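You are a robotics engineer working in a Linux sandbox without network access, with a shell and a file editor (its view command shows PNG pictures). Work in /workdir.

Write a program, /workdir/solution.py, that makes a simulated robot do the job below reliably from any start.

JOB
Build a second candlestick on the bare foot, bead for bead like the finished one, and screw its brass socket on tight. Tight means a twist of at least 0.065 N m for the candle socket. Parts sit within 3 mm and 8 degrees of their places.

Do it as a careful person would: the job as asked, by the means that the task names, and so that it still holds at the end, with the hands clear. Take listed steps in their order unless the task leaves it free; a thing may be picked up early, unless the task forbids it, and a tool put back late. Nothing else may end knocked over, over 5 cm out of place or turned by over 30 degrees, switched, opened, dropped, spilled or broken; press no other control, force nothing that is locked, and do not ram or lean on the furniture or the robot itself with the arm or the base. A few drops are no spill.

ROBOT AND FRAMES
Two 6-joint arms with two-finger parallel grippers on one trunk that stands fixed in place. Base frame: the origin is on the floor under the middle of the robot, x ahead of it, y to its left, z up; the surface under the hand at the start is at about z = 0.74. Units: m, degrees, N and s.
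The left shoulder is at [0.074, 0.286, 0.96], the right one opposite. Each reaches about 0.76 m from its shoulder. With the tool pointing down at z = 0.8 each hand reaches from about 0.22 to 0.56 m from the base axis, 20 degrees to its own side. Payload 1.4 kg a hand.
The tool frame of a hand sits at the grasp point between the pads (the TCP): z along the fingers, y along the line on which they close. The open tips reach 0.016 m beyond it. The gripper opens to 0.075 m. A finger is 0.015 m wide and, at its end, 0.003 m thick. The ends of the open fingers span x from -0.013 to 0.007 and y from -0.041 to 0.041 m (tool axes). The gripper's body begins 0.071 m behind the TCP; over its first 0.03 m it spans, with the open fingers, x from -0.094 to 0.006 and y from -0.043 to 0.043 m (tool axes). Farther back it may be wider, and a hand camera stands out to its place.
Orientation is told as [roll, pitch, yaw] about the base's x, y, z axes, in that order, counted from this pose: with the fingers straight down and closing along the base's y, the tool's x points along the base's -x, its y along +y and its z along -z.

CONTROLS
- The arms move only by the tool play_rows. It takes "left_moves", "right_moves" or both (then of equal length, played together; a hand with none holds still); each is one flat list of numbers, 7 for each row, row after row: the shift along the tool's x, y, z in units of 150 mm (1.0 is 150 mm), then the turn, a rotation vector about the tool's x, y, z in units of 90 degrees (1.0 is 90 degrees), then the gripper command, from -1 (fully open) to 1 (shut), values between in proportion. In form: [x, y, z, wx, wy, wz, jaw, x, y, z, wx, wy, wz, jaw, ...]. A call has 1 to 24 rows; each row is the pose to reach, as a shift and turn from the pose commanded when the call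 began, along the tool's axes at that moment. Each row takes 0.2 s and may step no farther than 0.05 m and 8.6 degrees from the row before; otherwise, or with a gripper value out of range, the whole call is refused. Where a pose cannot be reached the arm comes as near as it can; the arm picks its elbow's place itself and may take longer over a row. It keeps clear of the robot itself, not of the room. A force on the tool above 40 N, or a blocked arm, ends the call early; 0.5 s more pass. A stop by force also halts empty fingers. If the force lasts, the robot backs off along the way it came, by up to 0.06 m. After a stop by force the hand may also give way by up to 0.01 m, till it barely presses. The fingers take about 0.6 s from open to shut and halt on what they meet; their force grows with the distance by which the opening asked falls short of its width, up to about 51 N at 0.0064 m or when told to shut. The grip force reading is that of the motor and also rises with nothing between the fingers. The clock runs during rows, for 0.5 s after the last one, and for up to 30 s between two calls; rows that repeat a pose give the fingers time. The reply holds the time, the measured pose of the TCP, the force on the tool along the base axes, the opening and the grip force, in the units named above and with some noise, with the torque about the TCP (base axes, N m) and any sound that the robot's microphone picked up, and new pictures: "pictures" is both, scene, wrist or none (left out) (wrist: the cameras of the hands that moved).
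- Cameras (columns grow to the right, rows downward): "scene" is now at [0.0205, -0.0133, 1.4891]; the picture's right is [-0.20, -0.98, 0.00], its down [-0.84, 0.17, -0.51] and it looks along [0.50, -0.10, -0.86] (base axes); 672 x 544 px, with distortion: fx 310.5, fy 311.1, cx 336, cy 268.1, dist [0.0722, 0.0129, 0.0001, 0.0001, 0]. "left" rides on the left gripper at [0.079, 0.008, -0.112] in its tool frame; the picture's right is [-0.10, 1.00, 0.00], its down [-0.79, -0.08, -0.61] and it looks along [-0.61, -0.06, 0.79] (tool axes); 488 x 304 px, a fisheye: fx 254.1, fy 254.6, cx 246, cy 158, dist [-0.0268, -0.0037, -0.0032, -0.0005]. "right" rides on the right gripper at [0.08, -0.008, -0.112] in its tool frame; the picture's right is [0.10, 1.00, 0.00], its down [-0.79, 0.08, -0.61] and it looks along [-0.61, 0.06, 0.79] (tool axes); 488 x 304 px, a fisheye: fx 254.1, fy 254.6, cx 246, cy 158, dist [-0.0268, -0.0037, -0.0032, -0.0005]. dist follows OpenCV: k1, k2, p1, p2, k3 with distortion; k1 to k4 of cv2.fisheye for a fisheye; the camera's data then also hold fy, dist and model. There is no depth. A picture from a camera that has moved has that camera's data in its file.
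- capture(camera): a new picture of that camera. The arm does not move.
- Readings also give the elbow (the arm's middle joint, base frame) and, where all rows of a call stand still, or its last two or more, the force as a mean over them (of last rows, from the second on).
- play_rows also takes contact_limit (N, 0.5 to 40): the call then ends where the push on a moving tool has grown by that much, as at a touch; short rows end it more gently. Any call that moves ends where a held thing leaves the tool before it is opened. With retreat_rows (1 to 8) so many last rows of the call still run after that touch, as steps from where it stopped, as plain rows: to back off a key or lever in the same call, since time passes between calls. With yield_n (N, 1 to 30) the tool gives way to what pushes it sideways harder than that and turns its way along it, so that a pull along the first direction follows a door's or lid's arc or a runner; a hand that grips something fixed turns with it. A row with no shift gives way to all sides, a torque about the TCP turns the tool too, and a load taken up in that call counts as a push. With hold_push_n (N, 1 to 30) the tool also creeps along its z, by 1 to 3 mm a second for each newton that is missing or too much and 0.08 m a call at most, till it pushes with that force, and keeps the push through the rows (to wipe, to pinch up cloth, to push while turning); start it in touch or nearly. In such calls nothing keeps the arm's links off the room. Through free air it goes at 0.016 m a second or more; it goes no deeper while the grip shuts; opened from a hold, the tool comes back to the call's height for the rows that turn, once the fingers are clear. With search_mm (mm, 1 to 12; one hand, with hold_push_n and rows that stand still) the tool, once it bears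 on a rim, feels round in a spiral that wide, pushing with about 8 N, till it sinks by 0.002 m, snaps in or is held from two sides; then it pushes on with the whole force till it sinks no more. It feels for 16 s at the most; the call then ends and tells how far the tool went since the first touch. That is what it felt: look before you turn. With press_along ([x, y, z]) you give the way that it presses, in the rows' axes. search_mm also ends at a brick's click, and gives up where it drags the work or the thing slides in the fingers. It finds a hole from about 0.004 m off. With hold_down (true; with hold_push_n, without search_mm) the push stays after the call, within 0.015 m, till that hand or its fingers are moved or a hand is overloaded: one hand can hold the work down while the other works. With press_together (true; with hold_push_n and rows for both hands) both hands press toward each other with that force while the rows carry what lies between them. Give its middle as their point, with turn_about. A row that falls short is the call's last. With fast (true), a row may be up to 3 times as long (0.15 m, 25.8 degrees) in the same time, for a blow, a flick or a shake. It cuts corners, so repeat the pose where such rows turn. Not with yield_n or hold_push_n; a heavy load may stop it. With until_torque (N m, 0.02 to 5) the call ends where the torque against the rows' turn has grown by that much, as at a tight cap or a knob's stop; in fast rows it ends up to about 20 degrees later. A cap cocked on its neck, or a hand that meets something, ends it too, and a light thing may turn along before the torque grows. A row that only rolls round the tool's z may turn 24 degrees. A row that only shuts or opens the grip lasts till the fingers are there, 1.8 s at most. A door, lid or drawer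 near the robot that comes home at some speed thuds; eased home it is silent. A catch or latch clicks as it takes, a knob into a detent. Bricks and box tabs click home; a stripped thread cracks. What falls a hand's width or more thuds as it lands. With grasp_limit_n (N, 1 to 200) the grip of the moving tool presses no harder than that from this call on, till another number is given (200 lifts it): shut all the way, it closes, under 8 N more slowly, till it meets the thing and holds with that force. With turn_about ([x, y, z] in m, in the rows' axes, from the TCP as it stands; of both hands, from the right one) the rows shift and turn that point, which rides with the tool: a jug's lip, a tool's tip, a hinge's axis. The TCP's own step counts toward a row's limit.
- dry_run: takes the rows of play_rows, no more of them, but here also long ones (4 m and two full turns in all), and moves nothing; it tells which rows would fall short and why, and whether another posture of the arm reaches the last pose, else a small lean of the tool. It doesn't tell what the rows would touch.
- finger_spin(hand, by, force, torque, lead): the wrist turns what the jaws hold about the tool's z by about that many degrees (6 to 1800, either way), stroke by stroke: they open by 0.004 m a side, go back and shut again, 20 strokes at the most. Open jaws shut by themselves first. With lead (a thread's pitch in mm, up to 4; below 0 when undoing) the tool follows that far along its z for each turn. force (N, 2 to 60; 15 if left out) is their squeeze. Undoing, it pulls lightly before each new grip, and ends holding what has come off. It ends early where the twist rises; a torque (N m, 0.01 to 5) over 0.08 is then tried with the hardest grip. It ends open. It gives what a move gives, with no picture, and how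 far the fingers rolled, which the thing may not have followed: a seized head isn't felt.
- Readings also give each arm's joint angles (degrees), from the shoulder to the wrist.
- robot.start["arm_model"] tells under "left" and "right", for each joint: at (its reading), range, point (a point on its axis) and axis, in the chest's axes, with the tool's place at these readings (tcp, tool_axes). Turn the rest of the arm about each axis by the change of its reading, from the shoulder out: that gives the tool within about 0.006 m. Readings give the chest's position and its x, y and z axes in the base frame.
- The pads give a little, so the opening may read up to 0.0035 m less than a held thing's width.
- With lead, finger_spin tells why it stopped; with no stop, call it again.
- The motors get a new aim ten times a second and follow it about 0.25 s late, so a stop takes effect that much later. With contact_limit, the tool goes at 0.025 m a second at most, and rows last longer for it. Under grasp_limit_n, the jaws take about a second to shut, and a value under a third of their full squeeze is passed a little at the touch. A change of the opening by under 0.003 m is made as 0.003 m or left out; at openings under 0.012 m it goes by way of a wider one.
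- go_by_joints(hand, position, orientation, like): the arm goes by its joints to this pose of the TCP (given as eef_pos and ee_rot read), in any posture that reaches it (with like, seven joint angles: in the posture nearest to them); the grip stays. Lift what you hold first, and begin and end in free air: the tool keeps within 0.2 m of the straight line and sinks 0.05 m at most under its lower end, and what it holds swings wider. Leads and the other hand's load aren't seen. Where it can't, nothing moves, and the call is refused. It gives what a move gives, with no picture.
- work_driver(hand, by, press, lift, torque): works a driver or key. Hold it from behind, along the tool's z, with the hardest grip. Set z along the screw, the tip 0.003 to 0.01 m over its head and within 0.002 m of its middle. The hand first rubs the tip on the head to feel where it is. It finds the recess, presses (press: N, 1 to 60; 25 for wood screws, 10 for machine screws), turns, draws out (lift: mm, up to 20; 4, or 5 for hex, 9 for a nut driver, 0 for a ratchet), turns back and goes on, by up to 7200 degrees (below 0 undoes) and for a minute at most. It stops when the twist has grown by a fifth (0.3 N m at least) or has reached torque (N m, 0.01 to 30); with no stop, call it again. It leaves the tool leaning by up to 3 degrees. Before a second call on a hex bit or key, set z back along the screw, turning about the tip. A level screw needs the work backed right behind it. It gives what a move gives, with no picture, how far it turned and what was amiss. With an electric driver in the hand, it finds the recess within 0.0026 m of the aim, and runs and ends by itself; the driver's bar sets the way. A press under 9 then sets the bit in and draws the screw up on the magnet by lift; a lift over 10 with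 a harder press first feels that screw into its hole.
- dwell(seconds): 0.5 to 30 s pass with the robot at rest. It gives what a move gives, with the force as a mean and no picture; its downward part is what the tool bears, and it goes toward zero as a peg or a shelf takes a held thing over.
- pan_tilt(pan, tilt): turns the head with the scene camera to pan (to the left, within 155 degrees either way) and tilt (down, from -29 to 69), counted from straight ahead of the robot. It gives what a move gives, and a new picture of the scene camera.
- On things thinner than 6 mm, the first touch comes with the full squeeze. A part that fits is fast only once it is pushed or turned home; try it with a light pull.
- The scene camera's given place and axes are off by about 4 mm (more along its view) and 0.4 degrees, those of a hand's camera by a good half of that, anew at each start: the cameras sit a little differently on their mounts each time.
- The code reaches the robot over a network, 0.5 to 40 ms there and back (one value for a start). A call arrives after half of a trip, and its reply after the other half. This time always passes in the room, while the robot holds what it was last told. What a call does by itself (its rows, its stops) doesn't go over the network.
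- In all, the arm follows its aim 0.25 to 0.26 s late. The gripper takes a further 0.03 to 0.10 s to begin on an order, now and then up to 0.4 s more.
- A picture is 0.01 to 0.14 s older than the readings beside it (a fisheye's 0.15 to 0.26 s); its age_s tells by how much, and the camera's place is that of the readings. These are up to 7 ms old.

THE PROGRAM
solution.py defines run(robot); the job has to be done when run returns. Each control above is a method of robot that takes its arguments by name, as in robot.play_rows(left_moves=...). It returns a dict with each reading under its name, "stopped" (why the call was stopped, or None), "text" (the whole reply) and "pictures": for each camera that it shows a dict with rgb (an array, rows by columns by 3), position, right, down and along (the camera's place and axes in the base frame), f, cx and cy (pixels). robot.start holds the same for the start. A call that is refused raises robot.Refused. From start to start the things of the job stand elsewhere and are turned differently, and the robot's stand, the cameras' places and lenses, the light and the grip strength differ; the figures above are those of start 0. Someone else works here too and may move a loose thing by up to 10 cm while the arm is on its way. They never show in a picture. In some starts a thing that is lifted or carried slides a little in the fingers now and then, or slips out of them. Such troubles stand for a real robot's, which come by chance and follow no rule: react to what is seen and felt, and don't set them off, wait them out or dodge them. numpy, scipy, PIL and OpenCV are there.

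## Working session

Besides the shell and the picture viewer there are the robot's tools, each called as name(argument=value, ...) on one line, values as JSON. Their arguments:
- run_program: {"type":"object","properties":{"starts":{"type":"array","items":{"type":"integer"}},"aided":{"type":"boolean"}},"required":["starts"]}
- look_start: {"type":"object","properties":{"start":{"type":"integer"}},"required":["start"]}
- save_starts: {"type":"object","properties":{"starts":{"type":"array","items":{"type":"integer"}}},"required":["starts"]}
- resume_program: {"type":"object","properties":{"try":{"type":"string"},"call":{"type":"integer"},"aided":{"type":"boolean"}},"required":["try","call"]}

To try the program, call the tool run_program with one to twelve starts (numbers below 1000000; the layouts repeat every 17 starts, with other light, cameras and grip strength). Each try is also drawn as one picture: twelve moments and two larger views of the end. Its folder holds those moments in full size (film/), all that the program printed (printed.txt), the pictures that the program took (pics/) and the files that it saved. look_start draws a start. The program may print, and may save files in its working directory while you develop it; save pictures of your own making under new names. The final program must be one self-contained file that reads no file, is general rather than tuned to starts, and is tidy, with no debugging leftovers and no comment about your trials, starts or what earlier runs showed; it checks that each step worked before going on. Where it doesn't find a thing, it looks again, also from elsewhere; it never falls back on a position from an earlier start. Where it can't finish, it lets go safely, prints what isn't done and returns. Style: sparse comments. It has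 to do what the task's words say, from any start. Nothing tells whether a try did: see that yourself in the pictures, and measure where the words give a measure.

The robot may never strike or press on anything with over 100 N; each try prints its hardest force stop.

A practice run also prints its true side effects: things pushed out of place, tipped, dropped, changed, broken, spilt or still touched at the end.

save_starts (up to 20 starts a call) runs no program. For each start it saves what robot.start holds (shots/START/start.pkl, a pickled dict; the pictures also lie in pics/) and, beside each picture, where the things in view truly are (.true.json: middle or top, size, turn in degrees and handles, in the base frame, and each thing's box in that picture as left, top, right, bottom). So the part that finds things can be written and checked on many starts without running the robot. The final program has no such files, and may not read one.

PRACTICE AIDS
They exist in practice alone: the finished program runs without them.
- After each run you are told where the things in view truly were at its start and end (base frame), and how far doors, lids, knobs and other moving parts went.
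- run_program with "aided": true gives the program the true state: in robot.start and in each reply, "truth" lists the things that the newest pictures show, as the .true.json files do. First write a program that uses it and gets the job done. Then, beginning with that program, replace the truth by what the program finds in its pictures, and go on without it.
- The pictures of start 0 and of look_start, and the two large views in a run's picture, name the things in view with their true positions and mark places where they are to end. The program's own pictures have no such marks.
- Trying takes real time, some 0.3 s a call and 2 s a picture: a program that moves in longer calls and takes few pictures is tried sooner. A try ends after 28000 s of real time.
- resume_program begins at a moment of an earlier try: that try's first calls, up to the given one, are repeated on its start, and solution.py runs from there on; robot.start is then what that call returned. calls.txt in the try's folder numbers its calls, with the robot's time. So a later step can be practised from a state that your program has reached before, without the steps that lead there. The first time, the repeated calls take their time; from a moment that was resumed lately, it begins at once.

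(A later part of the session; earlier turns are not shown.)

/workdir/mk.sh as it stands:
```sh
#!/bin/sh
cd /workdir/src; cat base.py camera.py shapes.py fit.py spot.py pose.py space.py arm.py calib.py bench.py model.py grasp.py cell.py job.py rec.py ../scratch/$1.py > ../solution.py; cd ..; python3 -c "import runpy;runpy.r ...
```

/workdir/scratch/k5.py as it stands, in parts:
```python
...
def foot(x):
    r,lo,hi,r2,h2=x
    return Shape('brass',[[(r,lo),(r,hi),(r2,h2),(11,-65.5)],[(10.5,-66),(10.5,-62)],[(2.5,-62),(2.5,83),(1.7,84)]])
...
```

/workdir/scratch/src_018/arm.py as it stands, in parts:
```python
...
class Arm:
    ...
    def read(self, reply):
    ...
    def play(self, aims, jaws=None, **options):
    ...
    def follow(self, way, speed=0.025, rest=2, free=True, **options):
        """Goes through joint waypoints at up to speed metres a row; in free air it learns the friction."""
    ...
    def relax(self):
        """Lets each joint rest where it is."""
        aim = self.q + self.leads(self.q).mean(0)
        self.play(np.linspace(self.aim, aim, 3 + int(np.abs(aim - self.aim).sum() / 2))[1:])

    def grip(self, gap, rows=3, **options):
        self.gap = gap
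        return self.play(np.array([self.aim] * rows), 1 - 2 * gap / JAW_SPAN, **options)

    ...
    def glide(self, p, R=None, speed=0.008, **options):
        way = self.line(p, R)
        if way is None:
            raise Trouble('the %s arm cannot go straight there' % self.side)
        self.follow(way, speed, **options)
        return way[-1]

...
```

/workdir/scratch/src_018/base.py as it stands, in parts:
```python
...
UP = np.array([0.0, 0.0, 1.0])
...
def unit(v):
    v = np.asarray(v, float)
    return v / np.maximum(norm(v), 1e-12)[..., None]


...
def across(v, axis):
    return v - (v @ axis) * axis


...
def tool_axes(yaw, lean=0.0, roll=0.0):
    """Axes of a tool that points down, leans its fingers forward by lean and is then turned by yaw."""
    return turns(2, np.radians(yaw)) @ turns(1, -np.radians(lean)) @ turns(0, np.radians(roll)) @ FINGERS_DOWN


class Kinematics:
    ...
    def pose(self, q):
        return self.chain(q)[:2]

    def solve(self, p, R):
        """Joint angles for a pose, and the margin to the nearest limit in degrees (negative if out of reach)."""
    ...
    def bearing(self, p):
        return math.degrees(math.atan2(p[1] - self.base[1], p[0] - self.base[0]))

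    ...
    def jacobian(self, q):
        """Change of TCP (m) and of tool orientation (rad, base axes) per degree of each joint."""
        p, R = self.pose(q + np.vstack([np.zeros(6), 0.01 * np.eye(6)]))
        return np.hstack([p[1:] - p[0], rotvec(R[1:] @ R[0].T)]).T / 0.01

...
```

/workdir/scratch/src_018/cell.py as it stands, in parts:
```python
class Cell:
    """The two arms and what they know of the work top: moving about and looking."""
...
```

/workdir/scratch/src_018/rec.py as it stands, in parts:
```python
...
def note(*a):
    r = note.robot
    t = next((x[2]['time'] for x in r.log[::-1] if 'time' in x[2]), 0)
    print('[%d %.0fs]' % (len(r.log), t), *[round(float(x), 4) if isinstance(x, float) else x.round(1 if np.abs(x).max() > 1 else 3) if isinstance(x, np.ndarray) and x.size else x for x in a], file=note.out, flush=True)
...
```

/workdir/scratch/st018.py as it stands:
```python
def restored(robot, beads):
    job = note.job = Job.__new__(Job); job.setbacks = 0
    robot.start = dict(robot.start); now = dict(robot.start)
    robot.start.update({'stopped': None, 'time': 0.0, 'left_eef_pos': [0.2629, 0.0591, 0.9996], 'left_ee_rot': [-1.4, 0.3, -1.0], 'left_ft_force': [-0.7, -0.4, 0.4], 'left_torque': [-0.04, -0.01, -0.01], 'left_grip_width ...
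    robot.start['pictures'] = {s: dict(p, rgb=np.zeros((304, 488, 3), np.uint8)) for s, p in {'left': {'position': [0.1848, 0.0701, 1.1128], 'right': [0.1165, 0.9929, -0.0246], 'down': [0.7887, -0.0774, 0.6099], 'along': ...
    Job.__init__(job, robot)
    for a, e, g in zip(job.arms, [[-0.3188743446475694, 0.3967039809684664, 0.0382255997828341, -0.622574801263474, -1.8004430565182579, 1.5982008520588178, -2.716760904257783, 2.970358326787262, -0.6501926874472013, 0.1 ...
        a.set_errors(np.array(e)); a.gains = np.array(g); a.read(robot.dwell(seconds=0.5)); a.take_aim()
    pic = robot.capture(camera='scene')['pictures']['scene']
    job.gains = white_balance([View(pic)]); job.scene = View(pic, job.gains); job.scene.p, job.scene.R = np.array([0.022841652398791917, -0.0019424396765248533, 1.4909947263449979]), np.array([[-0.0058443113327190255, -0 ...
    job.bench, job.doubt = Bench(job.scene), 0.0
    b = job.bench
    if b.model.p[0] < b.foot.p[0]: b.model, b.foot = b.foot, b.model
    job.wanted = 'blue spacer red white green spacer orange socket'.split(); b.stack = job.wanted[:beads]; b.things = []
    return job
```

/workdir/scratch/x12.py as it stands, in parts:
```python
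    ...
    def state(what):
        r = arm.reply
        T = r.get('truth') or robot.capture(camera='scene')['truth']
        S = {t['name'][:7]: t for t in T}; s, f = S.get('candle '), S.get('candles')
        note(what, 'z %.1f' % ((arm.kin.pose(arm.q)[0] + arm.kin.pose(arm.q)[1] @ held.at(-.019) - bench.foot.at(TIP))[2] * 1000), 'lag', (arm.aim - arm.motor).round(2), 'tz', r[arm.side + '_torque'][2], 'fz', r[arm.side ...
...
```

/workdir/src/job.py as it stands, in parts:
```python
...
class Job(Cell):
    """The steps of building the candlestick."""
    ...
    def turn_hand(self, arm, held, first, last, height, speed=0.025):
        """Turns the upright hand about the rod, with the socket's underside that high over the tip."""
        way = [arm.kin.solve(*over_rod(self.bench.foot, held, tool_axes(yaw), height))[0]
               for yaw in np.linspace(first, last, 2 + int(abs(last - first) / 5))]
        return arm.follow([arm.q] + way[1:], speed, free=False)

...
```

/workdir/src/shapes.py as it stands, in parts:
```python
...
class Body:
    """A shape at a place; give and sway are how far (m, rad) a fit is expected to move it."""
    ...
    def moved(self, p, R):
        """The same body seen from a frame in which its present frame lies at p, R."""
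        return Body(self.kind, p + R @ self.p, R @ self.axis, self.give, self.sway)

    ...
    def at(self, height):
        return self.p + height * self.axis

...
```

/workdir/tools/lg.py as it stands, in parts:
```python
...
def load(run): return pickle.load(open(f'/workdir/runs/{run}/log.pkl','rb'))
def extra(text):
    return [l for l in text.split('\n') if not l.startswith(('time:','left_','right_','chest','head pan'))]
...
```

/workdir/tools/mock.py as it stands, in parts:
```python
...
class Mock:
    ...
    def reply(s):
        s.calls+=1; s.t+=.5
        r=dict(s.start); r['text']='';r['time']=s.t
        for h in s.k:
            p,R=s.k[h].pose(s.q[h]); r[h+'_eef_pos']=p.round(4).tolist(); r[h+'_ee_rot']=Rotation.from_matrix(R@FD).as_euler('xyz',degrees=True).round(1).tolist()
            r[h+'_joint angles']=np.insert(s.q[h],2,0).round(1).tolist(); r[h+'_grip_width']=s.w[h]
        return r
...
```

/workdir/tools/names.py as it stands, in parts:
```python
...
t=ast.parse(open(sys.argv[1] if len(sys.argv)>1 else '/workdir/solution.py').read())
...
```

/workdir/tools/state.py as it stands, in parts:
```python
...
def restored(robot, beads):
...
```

```bash
cd /workdir && cut -c1-190 runs/020_start0/notes.txt | sed 's/  */ /g' | tail -n +12 | head -70
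```

```text
[40 757s] grip socket left 0 False 0.042 0.0484 0.0813
[46 778s] hover [0.053 0.963 0.676] 0.5706
[49 784s] at grip [ 0.081 -0.454 -0.303]
[50 786s] closed 0.0274 0.028 15.0
[52 790s] held [-0.6 -0.1 13.3] -0.1161 -0.0 [0.81, 0.85] vs [-1.2 -0.5 0. ] t1
[52 790s] range -156.6024 43.3976
[54 795s] held [-0.6 -0.1 13.3] -0.1161 -0.0 [0.84, 0.79] vs [-2.1 -1.3 0.4] t1
[54 795s] rod [ 0.123 -0.944 0.002] 0.0218 0.8495 vs [-1.1 -1.9 0.1] t0
[56 799s] held [-0.6 -0.1 13.3] -0.1161 -0.0 [0.65, 0.69] vs [-0.9 -1.4 -0.2] t0
[56 799s] rod [1.2 0.7 0. ] 0.026 0.919 vs [ 0. -1.2 0.1] t0
[56 799s] miss [ 1.8 -0.8 -3.7] true [ 1. -1. -4.] t0/0
[58 801s] held [-0.6 -0.1 13.3] -0.1161 -0.0 [0.73, 0.71] vs [-1.9 -1.5 0.8] t0
[58 801s] rod [-0.651 -0.436 0.001] 0.0175 0.8757 vs [-0.6 -1.6 0.1] t0
[58 801s] miss [ 0.1 -0.1 -3.7] true [-1. 0. -3.] t0/0
[59 803s] dipped 6.8996 true [0. 0. 4.] t0/0
[59 803s] on z -4.1 lag [-0. 2.3 0.1 -1. 0.1 -0.1] tz 0.04 fz 5.4 (0.923, -67.0, 0) ([0.259, 0.155], -52.0, 0) []
[61 810s] turn0 z -5.0 lag [ 0.4 -1.4 1.3 0.5 0.1 -1.2] tz 0.08 fz 2.2 (0.922, -164.0, 0) ([0.259, 0.155], -52.0, 0) []
[62 815s] turn0 z -5.4 lag [-0.3 -0.7 1. 0.8 -0.9 -1. ] tz 0.06 fz 1.2 (0.922, 97.0, 0) ([0.259, 0.155], -52.0, 0) []
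[67 830s] regrip z -4.1 lag [-0.3 -1.5 1. -1. 0.7 0.7] tz -0.04 fz 2.2 (0.922, 97.0, 0) ([0.259, 0.155], -52.0, 0) []
[69 836s] turn1 z -4.5 lag [ 0.6 -1.1 1.3 0.6 -0.9 -1. ] tz 0.05 fz 2.2 (0.922, -4.0, 0) ([0.259, 0.155], -52.0, 0) []
[70 841s] turn1 z -5.3 lag [-0.7 -0.8 1.2 0.4 1. -1.2] tz 0.07 fz 2.5 (0.922, -105.0, 0) ([0.259, 0.155], -52.0, 0) []
[75 857s] regrip z -4.0 lag [-0.5 -1.1 0.7 -0.8 0.8 0.6] tz -0.06 fz 1.9 (0.922, -105.0, 0) ([0.259, 0.155], -52.0, 0) []
[77 863s] turn2 z -4.5 lag [ 0.5 -1.1 1.4 0.3 -1.1 -1. ] tz 0.07 fz 2.4 (0.921, 155.0, 0) ([0.259, 0.155], -52.0, 0) []
[78 869s] turn2 z -5.0 lag [-0.3 -0.6 1.2 0.5 -1. -0.9] tz 0.09 fz 3.6 (0.921, 56.0, 0) ([0.259, 0.155], -52.0, 0) []
[83 884s] regrip z -4.5 lag [-0.4 -1.2 0.8 -0.8 0.8 0.8] tz -0.01 fz 0.2 (0.921, 56.0, 0) ([0.259, 0.155], -52.0, 0) []
[85 890s] turn3 z -5.0 lag [ 0.5 -1.1 1.4 0.4 -1. -1.1] tz 0.05 fz 1.9 (0.921, -43.0, 0) ([0.259, 0.155], -52.0, 0) []
[86 895s] turn3 z -5.4 lag [-0.6 -0.7 1.3 0.4 1.1 -1.2] tz 0.08 fz 2.8 (0.921, -143.0, 0) ([0.259, 0.155], -52.0, 0) []
[91 910s] regrip z -4.3 lag [-0.2 -1.3 1. -1. -0.1 0.8] tz -0.04 fz 2.0 (0.921, -143.0, 0) ([0.259, 0.155], -52.0, 0) []
[93 916s] turn4 z -5.3 lag [ 0.4 -1.2 1.6 0.3 -0.2 -1.3] tz 0.03 fz 3.1 (0.92, 116.0, 0) ([0.259, 0.155], -52.0, 0) []
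[94 922s] turn4 z -5.8 lag [-0.5 -0.7 1.3 0.4 -1. -1.4] tz 0.06 fz 3.0 (0.92, 16.0, 0) ([0.259, 0.155], -52.0, 0) []
[99 937s] regrip z -5.2 lag [-0.5 -1.1 0.8 -0.8 0.9 0.6] tz -0.05 fz 1.9 (0.92, 16.0, 0) ([0.259, 0.155], -52.0, 0) []
[101 943s] turn5 z -5.8 lag [ 0.5 -0.9 1.2 0.4 -1.1 -1. ] tz 0.1 fz 1.1 (0.92, -84.0, 0) ([0.259, 0.155], -52.0, 0) []
[102 948s] turn5 z -6.4 lag [-0.3 -0.8 1.4 0.4 -1. -1.1] tz 0.08 fz 2.6 (0.919, 176.0, 0) ([0.259, 0.155], -52.0, 0) []
[107 964s] regrip z -5.3 lag [-0.4 -1. 0.8 -0.8 0.9 0.7] tz -0.09 fz 1.0 (0.919, 177.0, 0) ([0.259, 0.155], -52.0, 0) []
[109 970s] turn6 z -5.8 lag [ 0.5 -1. 1.5 0.3 -1. -1. ] tz 0.06 fz 3.7 (0.919, 78.0, 0) ([0.259, 0.155], -52.0, 0) []
[110 975s] turn6 z -6.3 lag [-0.6 -0.5 1.2 0.5 0.8 -1. ] tz 0.1 fz 2.2 (0.919, -22.0, 0) ([0.259, 0.155], -52.0, 0) []
[115 990s] regrip z -6.4 lag [-0.6 -1.1 0.8 -0.8 0.8 0.6] tz -0.03 fz 0.6 (0.919, -22.0, 0) ([0.259, 0.155], -52.0, 0) []
[117 997s] turn7 z -7.0 lag [ 0.4 -1.2 1.4 0.2 -1.2 -1.1] tz 0.11 fz 3.1 (0.919, -122.0, 0) ([0.259, 0.155], -52.0, 0) []
[118 1002s] turn7 z -7.6 lag [-0.2 -0.6 1.2 0.6 -1. -0.8] tz 0.07 fz 2.6 (0.918, 137.0, 0) ([0.259, 0.155], -52.0, 0) []
[123 1017s] regrip z -6.6 lag [-0.5 -1.1 0.8 -0.9 0.8 0.4] tz -0.08 fz 1.3 (0.918, 137.0, 0) ([0.259, 0.155], -52.0, 0) []
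[125 1023s] turn8 z -7.5 lag [ 0.4 -1.3 1.6 0.3 -1.1 -0.8] tz 0.06 fz 2.2 (0.918, 37.0, 0) ([0.259, 0.155], -52.0, 0) []
[126 1028s] turn8 z -7.8 lag [-0.5 -0.5 1.1 0.7 -1. -1.3] tz 0.07 fz 3.7 (0.918, -62.0, 0) ([0.259, 0.155], -52.0, 0) []
[131 1044s] regrip z -6.3 lag [-0.5 -1. 0.9 -1. 0.8 0.6] tz -0.06 fz 1.4 (0.918, -62.0, 0) ([0.259, 0.155], -52.0, 0) []
[133 1050s] turn9 z -7.2 lag [ 0.5 -1.1 1.6 0.2 -1. -1. ] tz 0.09 fz 3.3 (0.918, -162.0, 0) ([0.259, 0.155], -52.0, 0) []
[134 1055s] turn9 z -7.5 lag [-0.8 -0.6 1.3 0.4 0.7 -1.2] tz 0.03 fz 2.3 (0.917, 98.0, 0) ([0.259, 0.155], -52.0, 0) []
[139 1070s] regrip z -8.4 lag [-0.6 -1.2 0.8 -0.9 0.8 0.5] tz -0.09 fz 2.7 (0.917, 98.0, 0) ([0.259, 0.155], -52.0, 0) []
[141 1076s] turn10 z -8.8 lag [ 0.5 -1. 1.2 0.4 -1.1 -1. ] tz 0.06 fz 2.7 (0.917, -2.0, 0) ([0.259, 0.155], -52.0, 0) []
[142 1082s] turn10 z -9.4 lag [-0.5 -0.6 1. 0.9 -1. -1.8] tz 0.15 fz 2.4 (0.917, -102.0, 0) ([0.259, 0.155], -53.0, 0) []
[147 1097s] regrip z -8.3 lag [-0.3 -1.3 0.9 -1. 1. 0.8] tz -0.03 fz 0.3 (0.917, -102.0, 0) ([0.259, 0.155], -53.0, 0) []
[149 1104s] turn11 z -11.0 lag [ 0.2 -1.1 0.7 -0.1 -0.6 -1.9] tz 0.13 fz 2.2 (0.917, -144.0, 0) ([0.253, 0.156], -75.0, 0) []
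[150 1109s] turn11 z -11.8 lag [-0.4 -0.8 0.8 -1.5 0.3 -1.2] tz 0.01 fz 1.5 (0.917, -179.0, 0) ([0.267, 0.172], -109.0, 0) []
[152 1111s] TROUBLE the left arm was stopped: stopped in row 4 (left hand): the held thing left the tool; the commanded pose is now the measured one
```

```bash
cd /workdir
python3 - <<'E'
import sys; sys.path.insert(0,'tools')
from lg import *
L=load('020_start0')
for i in (141,148): print([t for t in L[i][2]['truth'] if t['name'].startswith('candle')], extra(L[i][2]['text']), L[i][2]['left_finger_force'], L[i][2]['left_grip_width'])
print(L[149][2].keys())
E
sed -n 136,143p runs/020_start0/calls.txt; head -3 runs/020_start0/calls.txt; tail -3 runs/020_start0/calls.txt
```

```text
[{'name': 'candlestick foot', 'centre': [0.259, 0.155, 0.824], 'size': [0.096, 0.096, 0.168], 'yaw': -53.0, 'tilt': 0, 'foot_top_z': [0.74, 0.908]}, {'name': 'candle socket', 'centre': [0.259, 0.155, 0.917], 'size': [0.042, 0.042, 0.038], 'yaw': -102.0, 'tilt': 0, 'foot_top_z': [0.898, 0.936]}] ["left joints allow a turn about the tool's z of: [0.0, -250.0]"] 8.6 0.0277
[{'name': 'candlestick foot', 'centre': [0.253, 0.156, 0.824], 'size': [0.096, 0.096, 0.168], 'yaw': -75.0, 'tilt': 0, 'foot_top_z': [0.74, 0.908]}, {'name': 'candle socket', 'centre': [0.253, 0.156, 0.917], 'size': [0.042, 0.042, 0.038], 'yaw': -144.0, 'tilt': 0, 'foot_top_z': [0.898, 0.936]}] ["left joints allow a turn about the tool's z of: [100.0, -150.0]"] 12.7 0.0277
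dict_keys(['stopped', 'text', 'time', 'left_eef_pos', 'left_ee_rot', 'left_ft_force', 'left_mean force', 'left_torque', 'left_grip_width', 'left_finger_force', 'left_joint angles', 'left_elbow', 'right_eef_pos', 'right_ee_rot', 'right_ft_force', 'right_mean force', 'right_torque', 'right_grip_width', 'right_finger_force', 'right_joint angles', 'right_elbow', "left joints allow a turn about the tool's z of", 'chest position', 'chest axes', 'head pan, tilt', 'truth', 'pictures'])
136 330.7 s play_rows
137 332.0 s play_rows
138 334.8 s play_rows
139 340.4 s play_rows
140 344.5 s play_rows
141 345.2 s play_rows
142 347.8 s play_rows
143 349.0 s play_rows
1 0.8 s go_by_joints
2 4.9 s play_rows
3 5.6 s go_by_joints
427 1116.7 s play_rows
428 1120.8 s play_rows
429 1120.8 s capture
```

```bash
cd /workdir && cat > scratch/x13.py <<'E'


def experiment(robot):
    job = note.job = Job.__new__(Job)
    try:
        Job.__init__ = Cell.__init__
        job = restored(robot, 7)
    except Trouble as e:
        print(e); job = note.job
    L, Rt = job.arms; arm = L
    L.jaw = 1.0
    class B: pass
    held = Body('socket', [-0.0006, -0.0001, 0.0133], [0, 0, -1])
    p, R = arm.kin.pose(arm.q); foot = Body('foot', [0.2584, 0.1534, 0.824]); job.bench = B(); job.bench.foot = foot
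    yaw = math.degrees(math.atan2(-R[1, 0], -R[0, 0])); note('yaw', yaw, held.moved(p, R).p, arm.width)
    def state(what):
        r = arm.reply
        S = {t['name'][:7]: t for t in r['truth']}; s, f = S.get('candle '), S.get('candles')
        note(what, 'lag', (arm.aim - arm.motor).round(2)[3:], '%.2f' % (arm.aim - arm.motor)[5], 'tz', r[arm.side + '_torque'][2], 'F', r['left_finger_force'], s and f and ((s['yaw'] - f['yaw']) % 360, f['centre'][:2], f['yaw'], f['tilt']), [l for l in r['text'].split('\n') if 'sound' in l or 'crack' in l])
    def turn(a, b, z):
        job.turn_hand(arm, held, a, b, z)
    arm.grip(0, 7, grasp_limit_n=35)
    turn(yaw, yaw - 150, -0.012); state('go'); low = yaw - 150
    def regrip(low, F):
        arm.relax(); arm.grip(0.038, 4); turn(low, yaw, -0.009); arm.grip(0, 7, grasp_limit_n=F)
    regrip(low, 35)
    for k in range(11):
        turn(yaw - 12 * k, yaw - 12 * k - 12, -0.012); state('free')
    regrip(yaw - 132, 50)
    a = Rt; a.grip(0.0, 5); out = unit(across(a.kin.base - foot.p, UP)); R = tool_axes(a.kin.bearing(foot.p), 42)
    p = foot.at(-0.075) + 0.038 * out - 0.016 * R[:, 2]
    a.follow([a.q, a.kin.solve(p + 0.07 * out + 0.06 * UP, R)[0]]); a.glide(p + 0.01 * UP, R); a.glide(p - 0.002 * UP, R)
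    push = a.kin.jacobian(a.q)[2] * 180 / math.pi * -14 / np.radians([80, 80, 80, 10, 10, 10])
    a.play(np.linspace(a.aim, a.aim + push, 8)); note('press', push, a.reply['right_ft_force'], a.kin.pose(a.q)[0] - p)
    for k in range(16):
        turn(yaw - 10 * k, yaw - 10 * k - 10, -0.011); state('held')
    arm.relax(); arm.grip(0.045, 4)
E
sed -e "s/    job.bench, job.doubt = Bench(job.scene), 0.0/    return job/" -e "s/a.set_errors(np.array(e)); /a.jaw = 1.0 if a.side == 'left' else -1.0; a.set_errors(np.array(e)); /" scratch/st018.py | cat - scratch/x13.py > scratch/e13.py; ./mk.sh e13
```

```text
no attr screw_on 1763
```

resume_program(try="020_start0", call=413, aided=true)

```text
start 0: the program ran to its end; ended at 1144 s after 33 calls; force stops 0; side effects: cs cup is still touched; picture: runs/021_start0/film.png
truly, at the start (base frame, m): candlestick foot middle [0.493, -0.074, 0.834], turned -90.0 degrees; blue round bead middle [0.481, -0.306, 0.764], turned -47.0 degrees; brass spacer bead middle [0.407, -0.035, 0.755], turned 4.0 degrees; red bicone bead middle [0.258, -0.185, 0.752], turned -60.0 degrees; white disc bead middle [0.364, 0.111, 0.756], turned -81.0 degrees; green barrel bead middle [0.299, -0.063, 0.754], turned -167.0 degrees; brass spacer bead middle [0.345, 0.057, 0.755], turned -96.0 degrees; orange round bead middle [0.346, -0.114, 0.761], turned 62.0 degrees; candle socket middle [0.533, -0.222, 0.761], turned 115.0 degrees; finished candlestick middle [0.477, 0.092, 0.848], turned -92.0 degrees; purple round bead middle [0.349, -0.306, 0.764], turned -92.0 degrees; black barrel bead middle [0.422, 0.004, 0.764], turned -92.0 degrees; blue project board middle [0.418, -0.096, 0.745], turned -92.0 degrees
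truly, at the end (base frame, m): candlestick foot middle [0.259, 0.155, 0.824], turned -96.0 degrees; blue round bead middle [0.259, 0.155, 0.776], turned -24.0 degrees; brass spacer bead middle [0.258, 0.155, 0.87], turned 24.0 degrees; red bicone bead middle [0.258, 0.155, 0.813], turned 175.0 degrees; white disc bead middle [0.26, 0.155, 0.831], turned -81.0 degrees; green barrel bead middle [0.258, 0.155, 0.851], turned 106.0 degrees; brass spacer bead middle [0.259, 0.155, 0.795], turned -137.0 degrees; orange round bead middle [0.259, 0.156, 0.887], turned -57.0 degrees; candle socket middle [0.259, 0.155, 0.917], turned 179.0 degrees; black barrel bead middle [0.422, 0.004, 0.764], turned -92.0 degrees; blue project board middle [0.418, -0.096, 0.745], turned -92.0 degrees; finished candlestick middle [0.477, 0.092, 0.848], turned -92.0 degrees
solution.py", line 894, in follow
    reply = self.play(np.array(aims + aims[-1:] * rest), **options)
  File "solution.py", line 869, in play
    raise Trouble('the %s arm was stopped: %s' % (self.side, reply['stopped'] or 'out of reach'))
<run_path>.Trouble: the right arm was stopped: out of reach
```

```bash
cd /workdir && cut -c1-190 runs/021_start0/notes.txt | sed 's/  */ /g' | head -70
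```

```text
[6 1074s] yaw 43.6364 [0.258 0.153 0.919] 0.0277
[9 1084s] go lag [-1.4 -1. -1.6] -1.61 tz 0.06 F 28.7 (1.0, [0.259, 0.155], -52.0, 0) []
[15 1099s] free lag [-1.6 -0.9 -0.9] -0.86 tz 0.07 F 34.3 (349.0, [0.259, 0.155], -52.0, 0) []
[16 1101s] free lag [-1.5 1. -1. ] -0.97 tz 0.1 F 33.9 (337.0, [0.259, 0.155], -52.0, 0) []
[17 1103s] free lag [-1.4 1. -1.1] -1.11 tz 0.14 F 34.4 (325.0, [0.259, 0.155], -52.0, 0) []
[18 1105s] free lag [-1.5 1.1 -1.2] -1.20 tz 0.16 F 34.4 (313.0, [0.259, 0.155], -52.0, 0) []
[19 1107s] free lag [-1.4 1.1 -1.8] -1.78 tz 0.2 F 34.3 (301.0, [0.259, 0.155], -52.0, 0) []
[20 1109s] free lag [-1.2 1.1 -2. ] -2.05 tz 0.26 F 34.4 (291.0, [0.26, 0.155], -53.0, 0) []
[21 1111s] free lag [-1.1 -1. -2.7] -2.67 tz 0.36 F 34.2 (282.0, [0.26, 0.154], -55.0, 0) []
[22 1114s] free lag [-1.2 -0.9 -1.5] -1.53 tz 0.19 F 34.7 (277.0, [0.261, 0.155], -63.0, 0) []
[23 1116s] free lag [-0.9 0.9 -2.4] -2.45 tz 0.3 F 34.5 (276.0, [0.261, 0.153], -73.0, 0) []
[24 1118s] free lag [-0.8 -0.8 -2.6] -2.57 tz 0.25 F 34.5 (276.0, [0.26, 0.152], -84.0, 0) []
[25 1120s] free lag [ 0.7 1. -2.1] -2.10 tz 0.24 F 31.4 (276.0, [0.259, 0.155], -96.0, 0) []
[34 1144s] Traceback (most recent call last):
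 File "solution.py", line 1808, in run
 experiment(r)
 ~~~~~~~~~~^^^
 File "solution.py", line 1863, in experiment
 a.follow([a.q, a.kin.solve(p + 0.07 * out + 0.06 * UP, R)[0]]); a.glide(p + 0.01 * UP, R); a.glide(p - 0.002 * UP, R)
 ~~~~~~~~^^^^^^^^^^^^^^^^^^^^^^^^^^^^^^^^^^^^^^^^^^^^^^^^^^^^^^
 File "solution.py", line 894, in follow
 reply = self.play(np.array(aims + aims[-1:] * rest), **options)
 File "solution.py", line 869, in play
 raise Trouble('the %s arm was stopped: %s' % (self.side, reply['stopped'] or 'out of reach'))
<run_path>.Trouble: the right arm was stopped: out of reach
```

```bash
cd /workdir && python3 - <<'E'
s=open('scratch/x13.py').read()
a=s.index("    for k in range(11):"); 
s=s[:a]+'''    turn(yaw, yaw - 40, -0.012); state('free')
    regrip(yaw - 40, 60)
    arm.burden = -1.8; arm.relax(); note('press', arm.reply['left_ft_force'])
    for k in range(14):
        turn(yaw - 10 * k, yaw - 10 * k - 10, -0.011); state('held')
    arm.burden = 0; arm.relax(); arm.grip(0.045, 4)
'''
open('scratch/x13.py','w').write(s)
E
sed -e "s/    job.bench, job.doubt = Bench(job.scene), 0.0/    return job/" -e "s/a.set_errors(np.array(e)); /a.jaw = 1.0 if a.side == 'left' else -1.0; a.set_errors(np.array(e)); /" scratch/st018.py | cat - scratch/x13.py > scratch/e13.py; ./mk.sh e13
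```

```text
no attr screw_on 1763
```

resume_program(try="020_start0", call=413, aided=true)

```text
start 0: the program ran to its end; ended at 1146 s after 35 calls; force stops 0; side effects: none; picture: runs/022_start0/film.png
truly, at the start (base frame, m): candlestick foot middle [0.493, -0.074, 0.834], turned -90.0 degrees; blue round bead middle [0.481, -0.306, 0.764], turned -47.0 degrees; brass spacer bead middle [0.407, -0.035, 0.755], turned 4.0 degrees; red bicone bead middle [0.258, -0.185, 0.752], turned -60.0 degrees; white disc bead middle [0.364, 0.111, 0.756], turned -81.0 degrees; green barrel bead middle [0.299, -0.063, 0.754], turned -167.0 degrees; brass spacer bead middle [0.345, 0.057, 0.755], turned -96.0 degrees; orange round bead middle [0.346, -0.114, 0.761], turned 62.0 degrees; candle socket middle [0.533, -0.222, 0.761], turned 115.0 degrees; finished candlestick middle [0.477, 0.092, 0.848], turned -92.0 degrees; purple round bead middle [0.349, -0.306, 0.764], turned -92.0 degrees; black barrel bead middle [0.422, 0.004, 0.764], turned -92.0 degrees; blue project board middle [0.418, -0.096, 0.745], turned -92.0 degrees
truly, at the end (base frame, m): candlestick foot middle [0.256, 0.16, 0.824], turned -82.0 degrees; blue round bead middle [0.257, 0.159, 0.776], turned -10.0 degrees; brass spacer bead middle [0.255, 0.16, 0.87], turned 39.0 degrees; red bicone bead middle [0.255, 0.159, 0.813], turned -171.0 degrees; white disc bead middle [0.257, 0.159, 0.831], turned -67.0 degrees; green barrel bead middle [0.255, 0.16, 0.851], turned 120.0 degrees; brass spacer bead middle [0.256, 0.159, 0.795], turned -123.0 degrees; orange round bead middle [0.256, 0.16, 0.887], turned -43.0 degrees; candle socket middle [0.256,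 0.16, 0.917], turned 165.0 degrees; finished candlestick middle [0.477, 0.092, 0.848], turned -92.0 degrees; black barrel bead middle [0.422, 0.004, 0.764], turned -92.0 degrees; purple round bead middle [0.349, -0.306, 0.764], turned -92.0 degrees; blue project board middle [0.418, -0.096, 0.745], turned -92.0 degrees
```

```bash
cd /workdir && cut -c1-190 runs/022_start0/notes.txt | sed 's/  */ /g' | head -70
```

```text
[6 1074s] yaw 43.6364 [0.258 0.153 0.919] 0.0277
[9 1084s] go lag [-1.4 -1. -1.6] -1.61 tz 0.06 F 28.7 (1.0, [0.259, 0.155], -52.0, 0) []
[15 1100s] free lag [ 0.6 -1. -1.3] -1.32 tz 0.11 F 34.2 (321.0, [0.259, 0.155], -52.0, 0) []
[20 1111s] press [0.0, 0.5, 16.5]
[21 1113s] held lag [-4.3 2.8 -0.9] -0.89 tz 0.11 F 50.8 (311.0, [0.259, 0.155], -52.0, 0) []
[22 1115s] held lag [-5. 2.8 -1.5] -1.52 tz 0.19 F 50.7 (302.0, [0.259, 0.155], -52.0, 0) []
[23 1117s] held lag [-5.6 2.8 -1.9] -1.88 tz 0.2 F 50.5 (293.0, [0.259, 0.155], -52.0, 0) []
[24 1119s] held lag [-6. 3.5 -2.5] -2.52 tz 0.35 F 51.1 (283.0, [0.259, 0.155], -52.0, 0) []
[25 1121s] held lag [-6.2 3.5 -3. ] -3.03 tz 0.45 F 51.1 (275.0, [0.259, 0.155], -53.0, 0) []
[26 1123s] held lag [-6.7 0.6 -3.8] -3.76 tz 0.55 F 50.8 (266.0, [0.259, 0.155], -53.0, 0) []
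[27 1126s] held lag [-6.6 1.8 -4.5] -4.54 tz 0.68 F 50.8 (258.0, [0.259, 0.155], -53.0, 0) []
[28 1128s] held lag [-6.3 1.8 -4.7] -4.69 tz 0.7 F 50.8 (251.0, [0.259, 0.155], -53.0, 0) []
[29 1130s] held lag [-5.9 -1.4 -3.3] -3.26 tz 0.47 F 50.8 (250.0, [0.259, 0.155], -53.0, 0) []
[30 1133s] held lag [-3.2 -1.3 -2.2] -2.23 tz 0.3 F 51.0 (250.0, [0.259, 0.155], -53.0, 0) []
[31 1135s] held lag [-2.7 -1.1 -4. ] -3.97 tz 0.58 F 50.9 (249.0, [0.259, 0.155], -55.0, 0) []
[32 1137s] held lag [-2.6 -1. -4. ] -3.98 tz 0.58 F 51.3 (249.0, [0.257, 0.156], -64.0, 0) []
[33 1139s] held lag [-2.5 -1.3 -4.1] -4.12 tz 0.6 F 51.0 (249.0, [0.256, 0.158], -73.0, 0) []
[34 1141s] held lag [-2.6 -4.4 -3.9] -3.91 tz 0.53 F 50.3 (247.0, [0.256, 0.159], -81.0, 0) []
```

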